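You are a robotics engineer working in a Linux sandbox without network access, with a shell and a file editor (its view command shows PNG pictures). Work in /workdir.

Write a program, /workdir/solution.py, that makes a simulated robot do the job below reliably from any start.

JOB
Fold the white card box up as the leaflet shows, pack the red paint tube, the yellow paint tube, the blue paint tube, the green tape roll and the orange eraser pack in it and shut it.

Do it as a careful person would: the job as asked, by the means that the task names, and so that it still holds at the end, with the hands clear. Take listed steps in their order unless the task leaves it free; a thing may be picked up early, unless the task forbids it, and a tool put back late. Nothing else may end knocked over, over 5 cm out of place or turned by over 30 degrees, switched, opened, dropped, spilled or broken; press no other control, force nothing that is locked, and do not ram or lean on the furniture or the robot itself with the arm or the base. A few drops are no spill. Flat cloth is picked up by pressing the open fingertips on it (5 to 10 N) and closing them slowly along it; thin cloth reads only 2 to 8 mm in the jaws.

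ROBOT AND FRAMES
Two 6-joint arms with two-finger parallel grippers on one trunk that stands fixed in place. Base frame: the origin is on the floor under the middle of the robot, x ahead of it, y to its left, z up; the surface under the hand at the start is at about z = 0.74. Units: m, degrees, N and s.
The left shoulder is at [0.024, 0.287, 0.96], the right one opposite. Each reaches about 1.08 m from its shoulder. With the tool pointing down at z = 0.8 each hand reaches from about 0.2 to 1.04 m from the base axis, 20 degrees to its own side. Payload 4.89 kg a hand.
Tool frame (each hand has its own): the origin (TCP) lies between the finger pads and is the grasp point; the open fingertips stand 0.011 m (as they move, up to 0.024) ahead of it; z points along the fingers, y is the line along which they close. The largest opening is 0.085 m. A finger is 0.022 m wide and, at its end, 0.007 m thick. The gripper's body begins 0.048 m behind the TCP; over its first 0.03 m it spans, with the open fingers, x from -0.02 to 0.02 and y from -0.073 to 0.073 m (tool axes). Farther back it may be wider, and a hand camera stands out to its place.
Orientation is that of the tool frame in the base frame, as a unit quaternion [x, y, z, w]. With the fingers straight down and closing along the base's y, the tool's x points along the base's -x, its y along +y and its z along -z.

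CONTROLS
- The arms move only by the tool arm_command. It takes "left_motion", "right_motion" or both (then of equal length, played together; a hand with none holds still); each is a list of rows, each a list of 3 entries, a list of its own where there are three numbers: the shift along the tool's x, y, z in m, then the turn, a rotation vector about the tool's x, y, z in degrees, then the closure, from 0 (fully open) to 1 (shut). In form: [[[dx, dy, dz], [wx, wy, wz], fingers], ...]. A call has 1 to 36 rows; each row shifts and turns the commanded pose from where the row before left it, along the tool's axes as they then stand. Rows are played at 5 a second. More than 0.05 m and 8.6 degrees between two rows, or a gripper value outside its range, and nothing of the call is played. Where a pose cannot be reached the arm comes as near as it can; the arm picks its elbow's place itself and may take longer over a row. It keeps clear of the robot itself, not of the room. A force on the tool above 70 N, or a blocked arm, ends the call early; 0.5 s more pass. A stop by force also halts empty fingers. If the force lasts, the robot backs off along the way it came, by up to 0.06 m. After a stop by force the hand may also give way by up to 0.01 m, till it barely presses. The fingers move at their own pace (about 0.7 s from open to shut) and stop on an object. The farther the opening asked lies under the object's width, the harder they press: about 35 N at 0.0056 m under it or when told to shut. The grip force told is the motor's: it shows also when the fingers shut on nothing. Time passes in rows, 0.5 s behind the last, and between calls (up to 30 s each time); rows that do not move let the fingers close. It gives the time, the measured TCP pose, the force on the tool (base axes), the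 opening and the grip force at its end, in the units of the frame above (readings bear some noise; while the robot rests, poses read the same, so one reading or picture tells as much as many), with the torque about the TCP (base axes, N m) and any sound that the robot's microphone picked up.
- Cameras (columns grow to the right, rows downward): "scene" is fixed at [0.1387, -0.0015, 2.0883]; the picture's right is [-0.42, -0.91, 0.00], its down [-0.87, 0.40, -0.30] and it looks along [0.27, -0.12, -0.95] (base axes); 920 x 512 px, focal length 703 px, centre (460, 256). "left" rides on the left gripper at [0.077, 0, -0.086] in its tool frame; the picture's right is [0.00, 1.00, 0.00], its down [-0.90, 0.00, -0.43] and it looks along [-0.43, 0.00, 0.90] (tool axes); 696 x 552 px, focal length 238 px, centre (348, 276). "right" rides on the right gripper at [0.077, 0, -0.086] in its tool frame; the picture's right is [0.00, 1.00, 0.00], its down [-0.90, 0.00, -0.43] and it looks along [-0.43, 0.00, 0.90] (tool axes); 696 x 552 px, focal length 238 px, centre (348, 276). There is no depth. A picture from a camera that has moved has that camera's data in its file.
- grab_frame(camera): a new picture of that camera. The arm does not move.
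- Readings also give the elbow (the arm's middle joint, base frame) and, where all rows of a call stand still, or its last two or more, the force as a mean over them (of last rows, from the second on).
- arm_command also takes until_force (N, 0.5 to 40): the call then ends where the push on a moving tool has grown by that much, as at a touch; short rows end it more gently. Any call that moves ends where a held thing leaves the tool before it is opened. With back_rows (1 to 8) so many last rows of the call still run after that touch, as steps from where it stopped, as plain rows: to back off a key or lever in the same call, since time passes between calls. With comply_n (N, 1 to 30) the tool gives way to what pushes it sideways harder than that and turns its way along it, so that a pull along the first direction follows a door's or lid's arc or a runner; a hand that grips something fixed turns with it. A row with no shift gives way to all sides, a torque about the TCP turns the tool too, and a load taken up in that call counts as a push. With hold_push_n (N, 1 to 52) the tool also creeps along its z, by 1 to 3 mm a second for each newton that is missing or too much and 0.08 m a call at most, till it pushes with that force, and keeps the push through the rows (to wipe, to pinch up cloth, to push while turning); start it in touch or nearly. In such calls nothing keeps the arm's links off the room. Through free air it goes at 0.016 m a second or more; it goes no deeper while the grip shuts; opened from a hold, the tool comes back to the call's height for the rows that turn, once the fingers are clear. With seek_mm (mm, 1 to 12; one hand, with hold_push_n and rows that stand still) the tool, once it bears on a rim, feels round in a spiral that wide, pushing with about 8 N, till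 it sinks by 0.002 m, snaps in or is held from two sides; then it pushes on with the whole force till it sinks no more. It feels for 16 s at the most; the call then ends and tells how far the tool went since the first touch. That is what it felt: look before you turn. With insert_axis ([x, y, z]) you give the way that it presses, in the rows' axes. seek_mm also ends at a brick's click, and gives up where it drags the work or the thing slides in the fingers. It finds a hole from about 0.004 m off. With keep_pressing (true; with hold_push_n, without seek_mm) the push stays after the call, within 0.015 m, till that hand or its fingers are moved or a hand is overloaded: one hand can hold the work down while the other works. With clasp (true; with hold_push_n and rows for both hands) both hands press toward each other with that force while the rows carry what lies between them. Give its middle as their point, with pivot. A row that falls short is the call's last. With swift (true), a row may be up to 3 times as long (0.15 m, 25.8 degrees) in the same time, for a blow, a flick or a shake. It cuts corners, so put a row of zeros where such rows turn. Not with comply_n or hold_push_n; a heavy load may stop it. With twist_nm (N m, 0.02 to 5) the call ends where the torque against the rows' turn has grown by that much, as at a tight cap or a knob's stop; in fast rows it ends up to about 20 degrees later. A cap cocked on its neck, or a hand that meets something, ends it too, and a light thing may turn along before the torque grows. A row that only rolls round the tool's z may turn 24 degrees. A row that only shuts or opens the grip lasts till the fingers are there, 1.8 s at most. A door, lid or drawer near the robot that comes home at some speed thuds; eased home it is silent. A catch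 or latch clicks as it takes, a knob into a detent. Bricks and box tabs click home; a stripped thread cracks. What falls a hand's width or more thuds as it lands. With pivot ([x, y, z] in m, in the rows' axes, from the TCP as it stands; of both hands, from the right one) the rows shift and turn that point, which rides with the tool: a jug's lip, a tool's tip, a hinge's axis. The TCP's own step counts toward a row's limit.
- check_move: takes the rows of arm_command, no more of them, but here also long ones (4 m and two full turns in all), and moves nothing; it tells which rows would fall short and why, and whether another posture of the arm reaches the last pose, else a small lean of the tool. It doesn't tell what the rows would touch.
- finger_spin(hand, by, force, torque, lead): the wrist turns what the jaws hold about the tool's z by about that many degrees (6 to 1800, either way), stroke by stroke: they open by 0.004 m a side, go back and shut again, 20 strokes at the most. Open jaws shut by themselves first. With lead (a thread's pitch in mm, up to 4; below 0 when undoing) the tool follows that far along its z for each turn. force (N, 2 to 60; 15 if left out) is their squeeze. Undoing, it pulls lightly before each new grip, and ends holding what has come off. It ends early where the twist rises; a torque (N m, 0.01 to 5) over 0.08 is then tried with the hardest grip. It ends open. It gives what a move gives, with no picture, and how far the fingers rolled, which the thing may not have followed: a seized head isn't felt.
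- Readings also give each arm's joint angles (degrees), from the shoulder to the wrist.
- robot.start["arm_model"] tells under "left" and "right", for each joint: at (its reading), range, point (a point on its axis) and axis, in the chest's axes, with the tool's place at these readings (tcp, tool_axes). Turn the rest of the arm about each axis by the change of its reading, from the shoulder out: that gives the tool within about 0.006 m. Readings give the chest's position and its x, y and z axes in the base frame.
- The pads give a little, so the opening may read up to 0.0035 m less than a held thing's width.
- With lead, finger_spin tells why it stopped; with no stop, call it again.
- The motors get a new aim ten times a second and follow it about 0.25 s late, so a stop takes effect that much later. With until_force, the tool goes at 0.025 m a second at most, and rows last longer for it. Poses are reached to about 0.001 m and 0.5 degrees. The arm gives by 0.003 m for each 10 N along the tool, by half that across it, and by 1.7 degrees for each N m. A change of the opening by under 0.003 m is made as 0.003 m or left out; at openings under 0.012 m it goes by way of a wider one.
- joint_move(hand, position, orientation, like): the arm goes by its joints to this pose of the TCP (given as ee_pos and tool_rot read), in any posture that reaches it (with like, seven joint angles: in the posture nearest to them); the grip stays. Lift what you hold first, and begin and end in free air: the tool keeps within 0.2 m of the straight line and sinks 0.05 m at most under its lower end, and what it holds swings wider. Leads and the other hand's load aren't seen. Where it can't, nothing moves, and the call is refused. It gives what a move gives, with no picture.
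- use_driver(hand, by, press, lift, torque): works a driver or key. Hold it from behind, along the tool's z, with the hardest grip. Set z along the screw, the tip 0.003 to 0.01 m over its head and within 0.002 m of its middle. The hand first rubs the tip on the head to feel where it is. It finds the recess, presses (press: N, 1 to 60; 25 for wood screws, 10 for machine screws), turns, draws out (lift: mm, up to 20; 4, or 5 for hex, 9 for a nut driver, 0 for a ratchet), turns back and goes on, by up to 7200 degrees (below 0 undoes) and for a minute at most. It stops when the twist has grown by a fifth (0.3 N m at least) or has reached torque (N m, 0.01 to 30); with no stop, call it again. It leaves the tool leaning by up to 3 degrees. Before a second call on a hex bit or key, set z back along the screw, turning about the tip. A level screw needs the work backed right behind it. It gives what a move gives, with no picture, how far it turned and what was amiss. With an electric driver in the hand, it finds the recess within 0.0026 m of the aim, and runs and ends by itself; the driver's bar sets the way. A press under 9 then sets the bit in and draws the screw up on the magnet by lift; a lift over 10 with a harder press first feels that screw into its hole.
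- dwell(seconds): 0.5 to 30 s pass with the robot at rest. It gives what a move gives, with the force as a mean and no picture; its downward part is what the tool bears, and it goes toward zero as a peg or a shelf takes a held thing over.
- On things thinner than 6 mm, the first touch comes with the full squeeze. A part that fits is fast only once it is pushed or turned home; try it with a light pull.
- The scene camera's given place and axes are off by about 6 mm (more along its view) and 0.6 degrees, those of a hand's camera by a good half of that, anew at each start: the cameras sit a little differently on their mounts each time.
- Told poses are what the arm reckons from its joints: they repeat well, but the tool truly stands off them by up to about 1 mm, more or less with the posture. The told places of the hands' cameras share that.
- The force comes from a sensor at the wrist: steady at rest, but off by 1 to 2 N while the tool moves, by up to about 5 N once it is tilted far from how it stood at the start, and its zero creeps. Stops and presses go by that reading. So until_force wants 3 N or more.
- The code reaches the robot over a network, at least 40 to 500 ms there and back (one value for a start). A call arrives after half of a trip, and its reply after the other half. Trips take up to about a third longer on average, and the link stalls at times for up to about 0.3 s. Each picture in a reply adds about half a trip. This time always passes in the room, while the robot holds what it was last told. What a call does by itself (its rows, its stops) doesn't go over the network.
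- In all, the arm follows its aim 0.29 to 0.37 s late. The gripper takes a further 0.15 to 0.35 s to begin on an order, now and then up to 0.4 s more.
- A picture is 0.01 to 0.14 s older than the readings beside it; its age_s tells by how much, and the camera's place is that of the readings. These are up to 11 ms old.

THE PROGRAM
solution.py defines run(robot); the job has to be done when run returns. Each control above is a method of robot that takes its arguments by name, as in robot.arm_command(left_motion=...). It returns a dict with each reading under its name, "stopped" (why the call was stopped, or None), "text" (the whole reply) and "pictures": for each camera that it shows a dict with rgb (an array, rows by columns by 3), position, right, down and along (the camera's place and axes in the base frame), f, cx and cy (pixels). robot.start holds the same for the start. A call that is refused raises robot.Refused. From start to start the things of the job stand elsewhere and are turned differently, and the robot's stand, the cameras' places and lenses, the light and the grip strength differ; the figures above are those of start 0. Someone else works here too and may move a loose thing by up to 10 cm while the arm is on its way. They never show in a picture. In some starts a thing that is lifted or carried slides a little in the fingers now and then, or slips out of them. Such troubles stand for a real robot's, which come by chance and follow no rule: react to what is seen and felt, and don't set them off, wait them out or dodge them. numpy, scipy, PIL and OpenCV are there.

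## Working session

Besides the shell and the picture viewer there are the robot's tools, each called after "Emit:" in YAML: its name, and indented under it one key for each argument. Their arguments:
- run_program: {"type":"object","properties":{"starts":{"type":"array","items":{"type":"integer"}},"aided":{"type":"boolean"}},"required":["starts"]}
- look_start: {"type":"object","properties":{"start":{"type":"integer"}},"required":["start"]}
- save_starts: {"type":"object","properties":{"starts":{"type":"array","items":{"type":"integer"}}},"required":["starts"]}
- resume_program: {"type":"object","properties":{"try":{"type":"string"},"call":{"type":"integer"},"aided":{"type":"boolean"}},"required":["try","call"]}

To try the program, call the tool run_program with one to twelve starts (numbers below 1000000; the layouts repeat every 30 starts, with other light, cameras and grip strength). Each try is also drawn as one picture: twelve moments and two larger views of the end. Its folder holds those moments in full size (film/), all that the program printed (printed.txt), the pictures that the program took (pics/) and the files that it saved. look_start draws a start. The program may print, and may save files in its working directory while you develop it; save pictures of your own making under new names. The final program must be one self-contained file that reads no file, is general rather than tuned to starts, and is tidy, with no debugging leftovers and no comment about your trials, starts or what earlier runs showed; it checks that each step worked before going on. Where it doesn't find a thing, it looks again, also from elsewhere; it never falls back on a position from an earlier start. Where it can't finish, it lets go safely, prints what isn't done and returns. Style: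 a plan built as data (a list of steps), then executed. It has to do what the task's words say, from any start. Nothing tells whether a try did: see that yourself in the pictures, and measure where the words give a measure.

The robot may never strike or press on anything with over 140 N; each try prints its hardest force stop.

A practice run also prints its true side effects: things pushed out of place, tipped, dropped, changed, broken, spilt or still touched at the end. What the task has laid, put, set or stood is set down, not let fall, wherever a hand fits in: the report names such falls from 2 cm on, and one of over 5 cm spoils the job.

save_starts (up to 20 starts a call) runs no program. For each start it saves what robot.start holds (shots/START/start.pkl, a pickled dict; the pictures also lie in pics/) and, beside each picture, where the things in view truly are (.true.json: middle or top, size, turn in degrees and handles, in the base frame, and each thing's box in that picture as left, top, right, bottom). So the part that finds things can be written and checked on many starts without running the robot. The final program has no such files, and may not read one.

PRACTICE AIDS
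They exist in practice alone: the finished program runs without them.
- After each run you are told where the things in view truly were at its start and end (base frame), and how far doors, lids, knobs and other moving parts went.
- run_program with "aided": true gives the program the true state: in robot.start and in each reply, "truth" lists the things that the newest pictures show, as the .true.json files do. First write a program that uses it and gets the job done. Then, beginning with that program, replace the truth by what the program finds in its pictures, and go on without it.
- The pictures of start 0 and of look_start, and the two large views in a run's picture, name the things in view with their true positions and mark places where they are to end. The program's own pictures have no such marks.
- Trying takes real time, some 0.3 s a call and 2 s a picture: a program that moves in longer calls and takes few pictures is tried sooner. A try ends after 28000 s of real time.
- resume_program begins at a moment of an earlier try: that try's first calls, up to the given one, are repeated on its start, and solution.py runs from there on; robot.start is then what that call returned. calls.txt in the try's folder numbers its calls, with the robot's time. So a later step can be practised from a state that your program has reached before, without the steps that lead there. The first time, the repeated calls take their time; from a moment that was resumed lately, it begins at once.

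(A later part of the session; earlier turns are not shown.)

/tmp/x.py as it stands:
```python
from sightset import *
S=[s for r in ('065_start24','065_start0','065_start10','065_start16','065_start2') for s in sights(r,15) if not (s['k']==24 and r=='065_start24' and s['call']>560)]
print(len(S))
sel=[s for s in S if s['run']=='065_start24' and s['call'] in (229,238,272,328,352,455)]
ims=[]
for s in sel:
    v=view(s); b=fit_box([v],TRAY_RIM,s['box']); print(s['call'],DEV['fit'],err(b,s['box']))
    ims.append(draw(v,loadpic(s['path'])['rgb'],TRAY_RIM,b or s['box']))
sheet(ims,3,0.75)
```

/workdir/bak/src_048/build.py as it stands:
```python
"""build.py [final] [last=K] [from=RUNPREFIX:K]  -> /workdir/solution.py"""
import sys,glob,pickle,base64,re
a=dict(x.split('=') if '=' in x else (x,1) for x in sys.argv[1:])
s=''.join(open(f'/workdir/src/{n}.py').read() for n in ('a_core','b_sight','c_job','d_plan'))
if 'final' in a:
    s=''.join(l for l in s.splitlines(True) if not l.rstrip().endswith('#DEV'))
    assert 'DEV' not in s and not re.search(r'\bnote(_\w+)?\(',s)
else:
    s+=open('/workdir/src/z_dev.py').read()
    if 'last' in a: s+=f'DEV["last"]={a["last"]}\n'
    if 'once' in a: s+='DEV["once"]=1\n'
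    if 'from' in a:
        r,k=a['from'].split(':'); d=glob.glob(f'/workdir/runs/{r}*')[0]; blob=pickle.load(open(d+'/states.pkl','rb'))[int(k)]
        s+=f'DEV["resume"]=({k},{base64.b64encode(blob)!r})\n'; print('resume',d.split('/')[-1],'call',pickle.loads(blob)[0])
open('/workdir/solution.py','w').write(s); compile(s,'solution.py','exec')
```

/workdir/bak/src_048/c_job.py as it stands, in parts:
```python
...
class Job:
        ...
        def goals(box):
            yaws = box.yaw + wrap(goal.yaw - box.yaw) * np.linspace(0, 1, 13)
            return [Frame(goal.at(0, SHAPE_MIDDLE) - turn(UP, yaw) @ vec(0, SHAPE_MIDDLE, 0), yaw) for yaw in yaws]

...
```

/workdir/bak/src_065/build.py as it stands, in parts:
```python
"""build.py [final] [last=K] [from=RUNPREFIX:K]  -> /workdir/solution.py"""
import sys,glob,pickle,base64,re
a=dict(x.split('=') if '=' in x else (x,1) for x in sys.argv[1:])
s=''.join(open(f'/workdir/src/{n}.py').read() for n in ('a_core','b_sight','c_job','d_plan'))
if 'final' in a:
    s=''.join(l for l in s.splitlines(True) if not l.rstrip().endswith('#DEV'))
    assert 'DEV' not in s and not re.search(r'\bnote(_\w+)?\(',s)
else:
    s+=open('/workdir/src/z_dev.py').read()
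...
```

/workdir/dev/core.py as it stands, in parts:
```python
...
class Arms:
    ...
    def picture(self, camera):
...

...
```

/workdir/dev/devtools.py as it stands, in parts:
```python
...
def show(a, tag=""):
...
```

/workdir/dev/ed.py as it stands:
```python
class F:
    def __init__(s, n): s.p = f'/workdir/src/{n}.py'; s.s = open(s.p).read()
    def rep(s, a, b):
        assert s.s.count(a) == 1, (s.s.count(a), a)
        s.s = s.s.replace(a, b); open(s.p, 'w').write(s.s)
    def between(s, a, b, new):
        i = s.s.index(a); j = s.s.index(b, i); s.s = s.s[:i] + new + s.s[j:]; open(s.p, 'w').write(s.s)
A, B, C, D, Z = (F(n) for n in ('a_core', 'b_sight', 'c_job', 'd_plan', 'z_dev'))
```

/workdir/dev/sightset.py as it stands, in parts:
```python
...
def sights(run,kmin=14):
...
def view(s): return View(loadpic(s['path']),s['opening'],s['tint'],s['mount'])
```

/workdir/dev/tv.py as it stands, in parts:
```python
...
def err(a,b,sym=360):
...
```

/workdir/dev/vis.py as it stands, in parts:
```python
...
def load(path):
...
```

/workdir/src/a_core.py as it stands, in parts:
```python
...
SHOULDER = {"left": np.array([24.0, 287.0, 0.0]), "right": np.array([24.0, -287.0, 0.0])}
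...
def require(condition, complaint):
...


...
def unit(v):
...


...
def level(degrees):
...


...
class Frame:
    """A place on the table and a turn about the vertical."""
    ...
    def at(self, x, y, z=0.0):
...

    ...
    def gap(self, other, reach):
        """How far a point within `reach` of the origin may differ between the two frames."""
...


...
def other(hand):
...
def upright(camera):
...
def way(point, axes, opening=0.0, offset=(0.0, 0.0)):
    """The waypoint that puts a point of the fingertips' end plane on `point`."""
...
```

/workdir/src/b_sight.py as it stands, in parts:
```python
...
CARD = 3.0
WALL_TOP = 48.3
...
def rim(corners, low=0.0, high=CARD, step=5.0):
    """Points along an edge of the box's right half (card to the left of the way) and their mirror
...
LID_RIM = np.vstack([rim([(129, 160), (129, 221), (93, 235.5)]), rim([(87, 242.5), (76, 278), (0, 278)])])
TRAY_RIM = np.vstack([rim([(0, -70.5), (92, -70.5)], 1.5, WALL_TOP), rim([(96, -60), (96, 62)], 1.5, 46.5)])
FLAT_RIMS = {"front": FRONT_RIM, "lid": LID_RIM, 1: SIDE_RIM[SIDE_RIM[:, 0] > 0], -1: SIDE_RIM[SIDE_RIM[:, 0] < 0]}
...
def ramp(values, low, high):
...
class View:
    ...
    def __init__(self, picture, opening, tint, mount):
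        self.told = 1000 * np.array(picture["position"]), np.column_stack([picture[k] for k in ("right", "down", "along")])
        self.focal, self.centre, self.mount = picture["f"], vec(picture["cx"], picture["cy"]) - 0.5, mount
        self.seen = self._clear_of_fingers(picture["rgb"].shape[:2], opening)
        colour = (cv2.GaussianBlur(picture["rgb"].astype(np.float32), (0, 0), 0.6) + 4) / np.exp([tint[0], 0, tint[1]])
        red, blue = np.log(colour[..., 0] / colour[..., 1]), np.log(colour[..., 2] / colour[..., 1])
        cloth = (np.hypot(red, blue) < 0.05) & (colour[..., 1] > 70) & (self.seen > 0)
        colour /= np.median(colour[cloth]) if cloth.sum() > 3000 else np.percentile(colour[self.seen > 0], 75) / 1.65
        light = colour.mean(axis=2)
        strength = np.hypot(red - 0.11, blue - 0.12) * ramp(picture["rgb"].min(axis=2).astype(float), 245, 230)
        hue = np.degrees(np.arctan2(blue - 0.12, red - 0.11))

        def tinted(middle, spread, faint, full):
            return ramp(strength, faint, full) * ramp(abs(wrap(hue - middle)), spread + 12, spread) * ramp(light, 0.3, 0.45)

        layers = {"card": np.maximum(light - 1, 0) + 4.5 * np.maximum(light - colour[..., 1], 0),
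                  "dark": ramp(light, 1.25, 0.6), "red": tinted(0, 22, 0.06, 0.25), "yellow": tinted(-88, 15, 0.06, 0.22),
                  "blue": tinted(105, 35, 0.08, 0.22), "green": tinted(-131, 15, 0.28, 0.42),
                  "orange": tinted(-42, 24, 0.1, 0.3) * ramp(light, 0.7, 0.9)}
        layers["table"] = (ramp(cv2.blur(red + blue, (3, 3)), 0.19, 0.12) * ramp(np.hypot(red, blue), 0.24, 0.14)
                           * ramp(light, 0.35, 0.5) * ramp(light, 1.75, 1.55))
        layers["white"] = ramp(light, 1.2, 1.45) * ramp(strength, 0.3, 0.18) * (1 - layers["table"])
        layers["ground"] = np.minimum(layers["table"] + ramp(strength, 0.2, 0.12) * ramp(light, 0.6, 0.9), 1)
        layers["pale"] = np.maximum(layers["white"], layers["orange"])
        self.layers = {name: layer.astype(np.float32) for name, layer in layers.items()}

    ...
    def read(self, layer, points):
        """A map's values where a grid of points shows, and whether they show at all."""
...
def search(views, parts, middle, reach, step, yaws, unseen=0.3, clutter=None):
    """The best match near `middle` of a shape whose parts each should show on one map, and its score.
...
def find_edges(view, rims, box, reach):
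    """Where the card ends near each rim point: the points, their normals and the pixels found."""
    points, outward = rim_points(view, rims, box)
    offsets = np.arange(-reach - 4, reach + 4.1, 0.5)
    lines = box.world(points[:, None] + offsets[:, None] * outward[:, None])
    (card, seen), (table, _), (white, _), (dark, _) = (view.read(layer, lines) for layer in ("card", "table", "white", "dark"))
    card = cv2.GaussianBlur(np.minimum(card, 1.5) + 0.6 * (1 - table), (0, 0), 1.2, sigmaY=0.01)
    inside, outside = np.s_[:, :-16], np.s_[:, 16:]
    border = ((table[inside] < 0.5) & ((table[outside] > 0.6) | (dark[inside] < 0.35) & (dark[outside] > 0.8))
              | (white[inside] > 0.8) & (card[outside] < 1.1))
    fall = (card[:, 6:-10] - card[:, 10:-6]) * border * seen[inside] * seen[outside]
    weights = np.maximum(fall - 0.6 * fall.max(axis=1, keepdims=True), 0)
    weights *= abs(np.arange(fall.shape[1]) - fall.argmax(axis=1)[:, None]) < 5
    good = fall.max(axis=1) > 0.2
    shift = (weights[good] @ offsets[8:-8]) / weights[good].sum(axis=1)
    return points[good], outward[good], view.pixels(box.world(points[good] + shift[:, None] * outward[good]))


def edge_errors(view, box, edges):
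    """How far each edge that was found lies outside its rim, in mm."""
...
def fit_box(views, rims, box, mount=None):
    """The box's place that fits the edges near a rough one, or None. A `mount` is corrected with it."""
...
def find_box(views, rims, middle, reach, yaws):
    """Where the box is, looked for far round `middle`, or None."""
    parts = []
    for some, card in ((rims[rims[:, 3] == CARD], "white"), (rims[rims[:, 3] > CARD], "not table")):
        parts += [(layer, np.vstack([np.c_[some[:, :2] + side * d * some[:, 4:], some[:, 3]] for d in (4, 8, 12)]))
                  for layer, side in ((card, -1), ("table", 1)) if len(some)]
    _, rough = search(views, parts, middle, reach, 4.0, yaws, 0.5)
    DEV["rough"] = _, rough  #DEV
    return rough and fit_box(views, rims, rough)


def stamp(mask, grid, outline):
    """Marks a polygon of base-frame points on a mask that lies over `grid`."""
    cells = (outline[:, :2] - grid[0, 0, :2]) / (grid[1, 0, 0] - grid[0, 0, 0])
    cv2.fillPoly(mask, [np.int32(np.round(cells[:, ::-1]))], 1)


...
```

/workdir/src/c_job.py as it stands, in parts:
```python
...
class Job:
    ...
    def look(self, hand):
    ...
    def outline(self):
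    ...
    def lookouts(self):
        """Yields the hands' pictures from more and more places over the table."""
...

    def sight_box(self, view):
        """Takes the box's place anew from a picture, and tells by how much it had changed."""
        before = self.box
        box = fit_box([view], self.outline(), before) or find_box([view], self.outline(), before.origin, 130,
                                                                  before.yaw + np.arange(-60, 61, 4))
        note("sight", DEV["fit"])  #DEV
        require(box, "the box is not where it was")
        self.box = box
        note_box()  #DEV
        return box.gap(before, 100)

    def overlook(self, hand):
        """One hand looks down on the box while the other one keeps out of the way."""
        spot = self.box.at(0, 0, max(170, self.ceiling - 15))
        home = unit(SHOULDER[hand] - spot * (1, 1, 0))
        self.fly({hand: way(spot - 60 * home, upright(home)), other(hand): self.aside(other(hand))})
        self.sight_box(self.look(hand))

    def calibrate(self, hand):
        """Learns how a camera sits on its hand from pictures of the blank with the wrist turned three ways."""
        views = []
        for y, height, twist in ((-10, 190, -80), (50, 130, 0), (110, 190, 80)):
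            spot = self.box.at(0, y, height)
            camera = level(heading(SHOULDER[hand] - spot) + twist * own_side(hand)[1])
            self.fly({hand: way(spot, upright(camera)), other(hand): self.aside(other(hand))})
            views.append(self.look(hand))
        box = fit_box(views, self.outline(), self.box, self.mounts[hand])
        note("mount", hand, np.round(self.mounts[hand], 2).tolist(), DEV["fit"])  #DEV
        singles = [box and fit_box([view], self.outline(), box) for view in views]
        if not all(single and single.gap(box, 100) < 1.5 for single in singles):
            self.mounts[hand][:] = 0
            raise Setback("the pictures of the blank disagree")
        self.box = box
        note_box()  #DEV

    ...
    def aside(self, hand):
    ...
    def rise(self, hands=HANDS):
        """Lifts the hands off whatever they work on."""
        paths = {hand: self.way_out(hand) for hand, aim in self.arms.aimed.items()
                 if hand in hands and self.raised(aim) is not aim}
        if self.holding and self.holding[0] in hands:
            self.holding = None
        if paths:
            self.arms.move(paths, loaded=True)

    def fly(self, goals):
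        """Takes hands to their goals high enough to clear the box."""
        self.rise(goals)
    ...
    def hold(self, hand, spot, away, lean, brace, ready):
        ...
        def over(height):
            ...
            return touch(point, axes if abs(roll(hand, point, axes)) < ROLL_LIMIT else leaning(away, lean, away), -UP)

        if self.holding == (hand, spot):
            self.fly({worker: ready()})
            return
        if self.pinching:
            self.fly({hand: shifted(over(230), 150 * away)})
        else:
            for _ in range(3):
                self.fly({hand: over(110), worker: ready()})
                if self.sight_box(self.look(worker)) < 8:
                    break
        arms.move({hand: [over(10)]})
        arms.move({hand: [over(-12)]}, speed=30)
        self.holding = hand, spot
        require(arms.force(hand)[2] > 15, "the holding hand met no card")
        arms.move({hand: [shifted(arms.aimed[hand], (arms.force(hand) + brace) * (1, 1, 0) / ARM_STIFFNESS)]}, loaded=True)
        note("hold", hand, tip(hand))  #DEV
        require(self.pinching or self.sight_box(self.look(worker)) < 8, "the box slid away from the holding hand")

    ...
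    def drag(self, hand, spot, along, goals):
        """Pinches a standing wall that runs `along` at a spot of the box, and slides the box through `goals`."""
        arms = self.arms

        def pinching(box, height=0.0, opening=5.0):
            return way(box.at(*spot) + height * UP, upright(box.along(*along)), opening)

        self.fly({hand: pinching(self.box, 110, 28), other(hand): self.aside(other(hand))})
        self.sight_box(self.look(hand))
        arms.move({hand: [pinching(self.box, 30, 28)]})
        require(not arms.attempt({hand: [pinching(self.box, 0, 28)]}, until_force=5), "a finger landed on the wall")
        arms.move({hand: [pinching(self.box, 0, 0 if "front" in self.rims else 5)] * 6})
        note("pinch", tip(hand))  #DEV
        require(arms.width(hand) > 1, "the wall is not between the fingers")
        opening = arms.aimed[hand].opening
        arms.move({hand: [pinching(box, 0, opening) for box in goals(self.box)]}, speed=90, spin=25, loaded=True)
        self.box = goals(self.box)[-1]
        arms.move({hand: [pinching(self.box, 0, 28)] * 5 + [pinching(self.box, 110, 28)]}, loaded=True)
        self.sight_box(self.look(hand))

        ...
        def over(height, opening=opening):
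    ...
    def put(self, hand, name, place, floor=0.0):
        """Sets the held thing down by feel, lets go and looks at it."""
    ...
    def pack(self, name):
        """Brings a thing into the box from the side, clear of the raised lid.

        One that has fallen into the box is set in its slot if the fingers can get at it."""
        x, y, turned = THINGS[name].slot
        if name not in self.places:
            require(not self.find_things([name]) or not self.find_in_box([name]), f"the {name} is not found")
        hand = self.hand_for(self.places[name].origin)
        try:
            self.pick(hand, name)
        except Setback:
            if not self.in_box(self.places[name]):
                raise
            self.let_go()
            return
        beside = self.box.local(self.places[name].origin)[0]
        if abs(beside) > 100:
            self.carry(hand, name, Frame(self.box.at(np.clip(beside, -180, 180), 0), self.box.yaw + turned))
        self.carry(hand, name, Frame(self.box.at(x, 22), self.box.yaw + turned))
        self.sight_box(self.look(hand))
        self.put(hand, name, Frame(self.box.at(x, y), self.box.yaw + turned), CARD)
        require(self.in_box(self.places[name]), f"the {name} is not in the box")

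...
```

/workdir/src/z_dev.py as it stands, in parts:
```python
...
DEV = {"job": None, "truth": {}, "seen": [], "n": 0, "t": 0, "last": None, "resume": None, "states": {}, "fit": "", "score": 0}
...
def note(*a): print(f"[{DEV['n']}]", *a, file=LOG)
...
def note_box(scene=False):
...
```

View /workdir/pics/m.png

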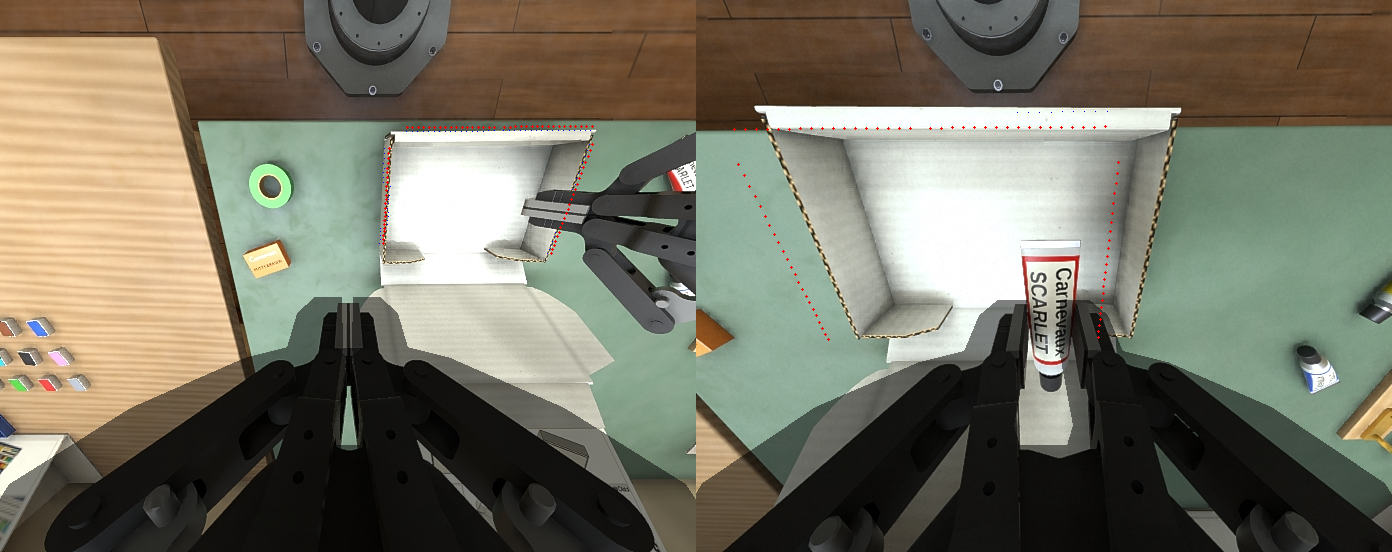

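```bash
cd /workdir/dev; PYTHONPATH=/workdir/dev:$PYTHONPATH python3 /tmp/x.py
```

```text
95
229 n72/80 eig15 bare0.00 bloat0.60 rms0.26 [ 3.5  4.4 -0.5]
238 n36/80 eig5 bare0.00 bloat-2.81 rms0.22 [-0.1  0.1 -0.1]
272 n73/80 eig15 bare0.00 bloat1.19 rms0.16 [0.3 0.2 0. ]
328 n80/80 eig15 bare0.00 bloat1.74 rms0.17 [ 1.   0.1 -0.2]
352 n80/80 eig15 bare0.00 bloat1.64 rms0.20 [-0. -0.  0.]
455 n61/62 eig6 bare0.00 bloat1.71 rms0.26 [ 0. -0. -0.]
```

View /workdir/pics/m.png

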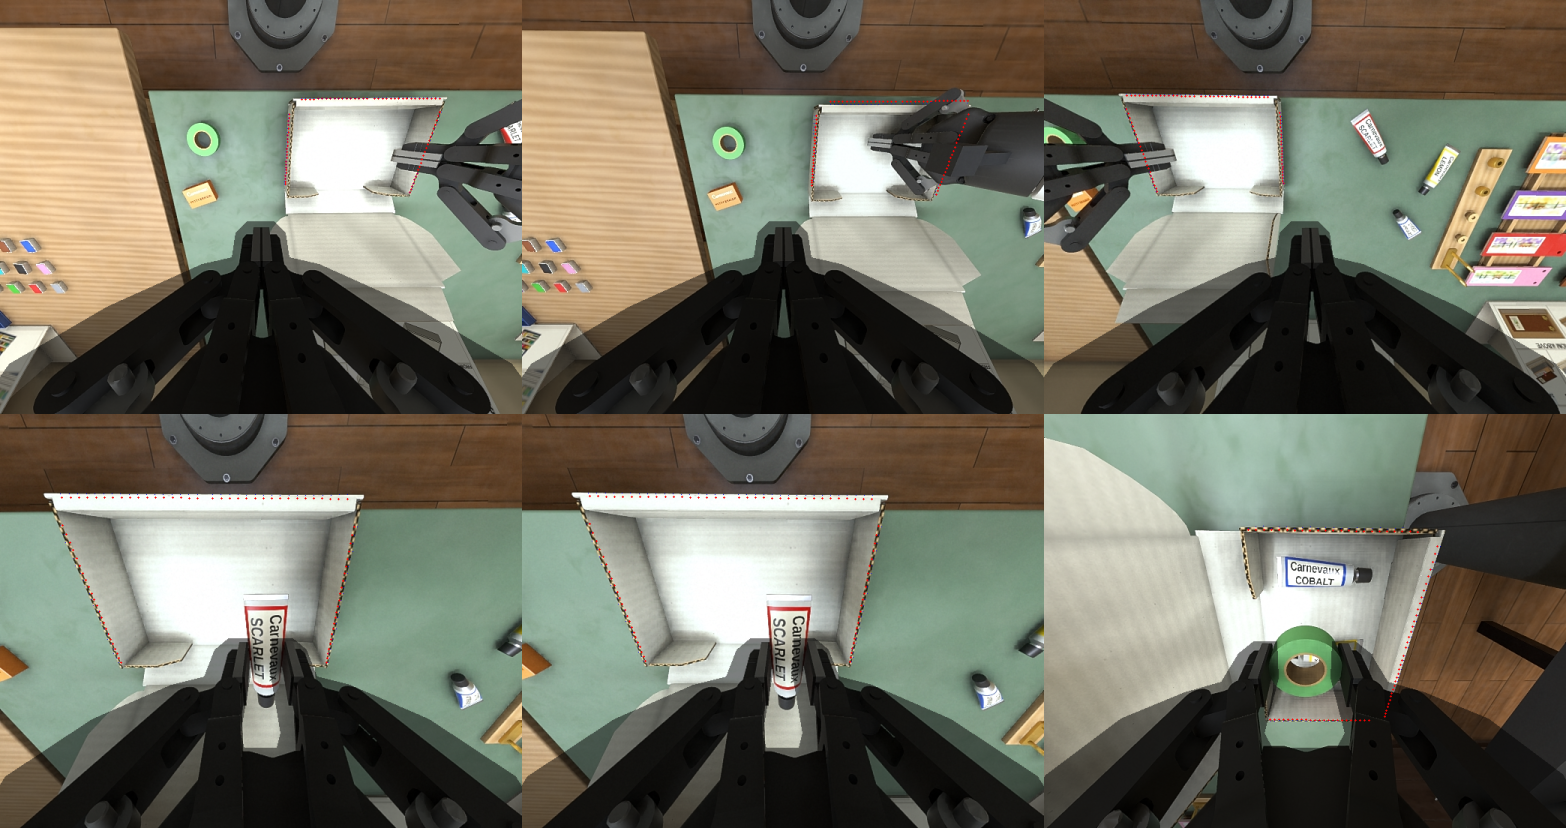

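```bash
cd /workdir/dev; nproc; cat > sighttest.py <<'E'
from sightset import *
from multiprocessing import Pool
cv2.setNumThreads(1)
S=[s for r in ('065_start24','065_start0','065_start10','065_start16','065_start2') for s in sights(r,15) if not (s['k']==24 and s['call']>sights(r,24)[2]['call'])]
def locate(v,g):
    if 'refit_box' in globals(): return refit_box([v],TRAY_RIM,g)
    return fit_box([v],TRAY_RIM,g) or find_box([v],TRAY_RIM,g.origin,130,g.yaw+np.arange(-60,61,4))
def one(s):
    v=view(s); ref=locate(v,s['box']); f=DEV['fit']; rng=np.random.default_rng(s['call']); out=''; t=time.time()
    if ref is None: return s,f,'noref',0,None
    for d,a in ((5,2),(10,3),(10,3),(18,5),(18,5),(30,8),(60,15),(95,30)):
        g=Frame(ref.origin+d*level(rng.uniform(0,360)),ref.yaw+rng.uniform(-a,a)); b=locate(v,g)
        out+='-' if b is None else '.' if b.gap(ref,100)<2 else 'x' if b.gap(ref,100)<8 else 'X'
    return s,f,out,(time.time()-t)/8,err(ref,s['box'])
if __name__=='__main__':
    R=Pool(4).map(one,S)
    for s,f,o,t,e in R:
        if o.strip('.') and len(sys.argv)>1: print(s['run'][4:],s['k'],s['call'],f,o,e)
    import collections; print(collections.Counter(''.join(r[2] for r in R)),np.mean([r[3] for r in R]))
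    print('bloat',np.percentile([float(re.search(r'bloat(\S+)',r[1])[1]) for r in R if r[2]!='noref'],[0,10,50,90,100]))
E
PYTHONPATH=/workdir/dev:$PYTHONPATH python3 sighttest.py
```

```text
2
Counter({'.': 396, '-': 67, 'x': 14, 'X': 3}) 0.04271127631266912
bloat [-2.8  0.3  1.   1.9  2.2]
```

```bash
cd /workdir/dev; python3 - <<'E'
from ed import *
B.rep("rim([(0, -70.5), (92, -70.5)], 1.5, WALL_TOP), rim([(96, -60), (96, 62)], 1.5, 46.5)","rim([(0, -71.5), (92, -71.5)], 1.5, WALL_TOP), rim([(97.2, -60), (97.2, 62)], 1.5, 46.5)")
B.rep('''        layers["ground"] = np.minimum(layers["table"] + ramp(strength, 0.2, 0.12) * ramp(light, 0.6, 0.9), 1)
''','''        layers["ground"] = np.minimum(layers["table"] + ramp(strength, 0.2, 0.12) * ramp(light, 0.6, 0.9), 1)
        layers["paper"] = layers["ground"] - layers["table"]
''')
B.rep('''    (card, seen), (table, _), (white, _), (dark, _) = (view.read(layer, lines) for layer in ("card", "table", "white", "dark"))
''','''    card, seen = view.read("card", lines)
    table, white, dark, paper = (view.read(layer, lines)[0] for layer in ("table", "white", "dark", "paper"))
''')
B.rep("(card[outside] < 1.1))","(card[outside] < 1.1) & (paper[outside] < 0.5))")
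B.rep('''    for some, card in ((rims[rims[:, 3] == CARD], "white"), (rims[rims[:, 3] > CARD], "not table")):''','''    for some, inside, outside in ((rims[rims[:, 3] == CARD], "white", "table"), (rims[rims[:, 3] > CARD], "paper", "not paper")):''')
B.rep('''for layer, side in ((card, -1), ("table", 1)) if len(some)]''','''for layer, side in ((inside, -1), (outside, 1)) if len(some)]''')
E
PYTHONPATH=/workdir/dev:$PYTHONPATH python3 sighttest.py v
```

```text
start24 15 233 n38/80 eig4 bare0.00 bloat-0.01 rms0.04 xx.xxxxx [ 2.   2.8 -0.4]
start24 16 272 n73/80 eig15 bare0.00 bloat0.00 rms0.17 ....x... [0.3 0.  0.1]
start0 15 263 n53/80 eig8 bare0.00 bloat-0.15 rms0.07 .....X.. [-0.  -0.2 -0. ]
start10 19 305 n76/80 eig14 bare0.00 bloat-1.00 rms0.16 .......x [-0.  -0.2  0. ]
start2 16 283 n54/80 eig9 bare0.00 bloat-0.63 rms0.17 ....X... [-1.4  2.5 -0.7]
start2 21 442 n63/61 eig7 bare0.00 bloat-0.59 rms0.23 .......X [-0.  -0.1 -0. ]
Counter({'.': 468, 'x': 9, 'X': 3}) 0.04557245920101802
bloat [-1.  -0.7 -0.1  0.7  1.2]
```

```bash
cd /workdir/dev; python3 - <<'E'
from ed import *
B.rep('''def stamp(mask''','''def refit_box(views, rims, before):
    """Where the box is now: near its last place or farther off, whichever meets more edges. Or None."""
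    def edges_met(box):
        return sum(np.sum(abs(edge_errors(view, box, find_edges(view, rims, box, 3))) < 2) for view in views)

    fits = [fit_box(views, rims, before), find_box(views, rims, before.origin, 130, before.yaw + np.arange(-60, 61, 4))]
    return max(filter(None, fits), key=edges_met, default=None)


def stamp(mask''')
E
PYTHONPATH=/workdir/dev:$PYTHONPATH python3 sighttest.py v
cat > /tmp/x.py <<'E'
from sightset import *
S=[s for r in ('065_start24','065_start0','065_start10','065_start16','065_start2','065_start29') for s in sights(r,4) if s['k']<15]
import collections
C=collections.Counter()
for s in S:
    st=pickle.load(open('/workdir/runs/'+s['run']+'/states.pkl','rb')); d=pickle.loads(st[s['k']])[1]; rims=np.vstack([r if k!='tray' else TRAY_RIM for k,r in d['rims'].items()])
    if s['k'] in (5,13): continue
    s['box']=Frame(*d['box'][1:]); v=view(s); t=time.time()
    a=fit_box([v],rims,s['box']); f=DEV['fit']; b=refit_box([v],rims,s['box']); t=time.time()-t
    g=Frame(s['box'].origin+60*level(s['call']*50),s['box'].yaw+12); c=refit_box([v],rims,g)
    gaps=[None if x is None or a is None else round(x.gap(a,100),1) for x in (b,c)]
    C['n']+=1
    if a is None or None in gaps or max(gaps)>1.5: print(s['run'],s['k'],s['call'],f,'|',s['log'],gaps,round(t,2))
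print(C)
E
PYTHONPATH=/workdir/dev:$PYTHONPATH python3 /tmp/x.py
```

```text
start2 21 442 n63/61 eig7 bare0.00 bloat-0.59 rms0.23 .......X [-0.  -0.1 -0. ]
Counter({'.': 479, 'X': 1}) 0.06594701210657755
bloat [-1.  -0.7 -0.2  0.7  1.2]
065_start24 14 194 n63/111 eig12 bare0.00 bloat-0.58 rms0.16 | n48/80 eig9 bare0.00 bloat-2.88 rms0.04 [np.float64(0.0), np.float64(195.4)] 0.24
065_start24 14 199 n53/111 eig12 bare0.00 bloat-0.58 rms0.22 | n53/80 eig12 bare0.00 bloat0.45 rms0.22 [np.float64(0.0), None] 0.24
065_start16 14 194 n65/111 eig13 bare0.00 bloat-0.13 rms0.19 | n65/80 eig13 bare0.00 bloat1.04 rms0.21 [np.float64(0.0), np.float64(183.2)] 0.26
065_start2 14 209 n53/110 eig12 bare0.00 bloat-0.45 rms0.20 | n53/80 eig12 bare0.00 bloat0.62 rms0.17 [np.float64(0.0), np.float64(190.4)] 0.27
Counter({'n': 68})
```

```bash
cd /workdir/dev; python3 - <<'E'
from ed import *
C.between('    def sight_box(self','    def calibrate(self','''    def sight_box(self, hand):
        """Takes the box's place anew from a hand's picture. Tells by how much it had changed, or None if it does not show."""
        before, box = self.box, refit_box([self.look(hand)], self.outline(), self.box)
        self.box = box or before
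        note("sight", box and round(box.gap(before, 100), 1), DEV["fit"]); note_box()  #DEV
        return box and box.gap(before, 100)

    def overlook(self, hand):
        """One hand looks down on the box. If it does not show, both hands search the table for it."""
        spot = self.box.at(0, 0, max(170, self.ceiling - 15))
        home = unit(SHOULDER[hand] - spot * (1, 1, 0))
        self.fly({hand: way(spot - 60 * home, upright(home)), other(hand): self.aside(other(hand))})
        if self.sight_box(hand) is None:
            box = next(filter(None, (refit_box(views, self.outline(), self.box) for views in self.lookouts())), None)
            require(box, "the box is not found")
            self.box = box

    def approach(self, hand, goals):
        """Flies to `goals()`, which go by the box's place, until `hand` sees that the box has stayed there."""
        for _ in range(3):
            self.fly(goals())
            moved = self.sight_box(hand)
            if moved is None:
                self.overlook(hand)
                break
            if moved < 8:
                return
        self.fly(goals())

''')
C.rep('''            for _ in range(3):
                self.fly({hand: over(110), worker: ready()})
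                if self.sight_box(self.look(worker)) < 8:
                    break
''','''            self.approach(worker, lambda: {hand: over(110), worker: ready()})
''')
C.rep("self.pinching or self.sight_box(self.look(worker)) < 8","self.pinching or (self.sight_box(worker) or 0) < 8")
C.rep('''        self.fly({hand: pinching(self.box, 110, 28), other(hand): self.aside(other(hand))})
        self.sight_box(self.look(hand))
''','''        self.approach(hand, lambda: {hand: pinching(self.box, 110, 28), other(hand): self.aside(other(hand))})
''')
C.rep('''loaded=True)
        self.sight_box(self.look(hand))
''','''loaded=True)
        if self.sight_box(hand) is None:
            self.overlook(hand)
''')
C.rep("        self.sight_box(self.look(hand))\n        self.put(","        self.sight_box(hand)\n        self.put(")
C.rep('''        if name not in self.places:
            require(not self.find_things''','''        if name not in self.places:
            self.overlook("left")
            require(not self.find_things''')
E
cd ..; grep -n "sight_box" src/c_job.py; python3 src/build.py
```

```text
129:    def sight_box(self, hand):
141:        if self.sight_box(hand) is None:
150:            moved = self.sight_box(hand)
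232:        require(self.pinching or (self.sight_box(worker) or 0) < 8, "the box slid away from the holding hand")
338:        if self.sight_box(hand) is None:
760:        self.sight_box(hand)
```

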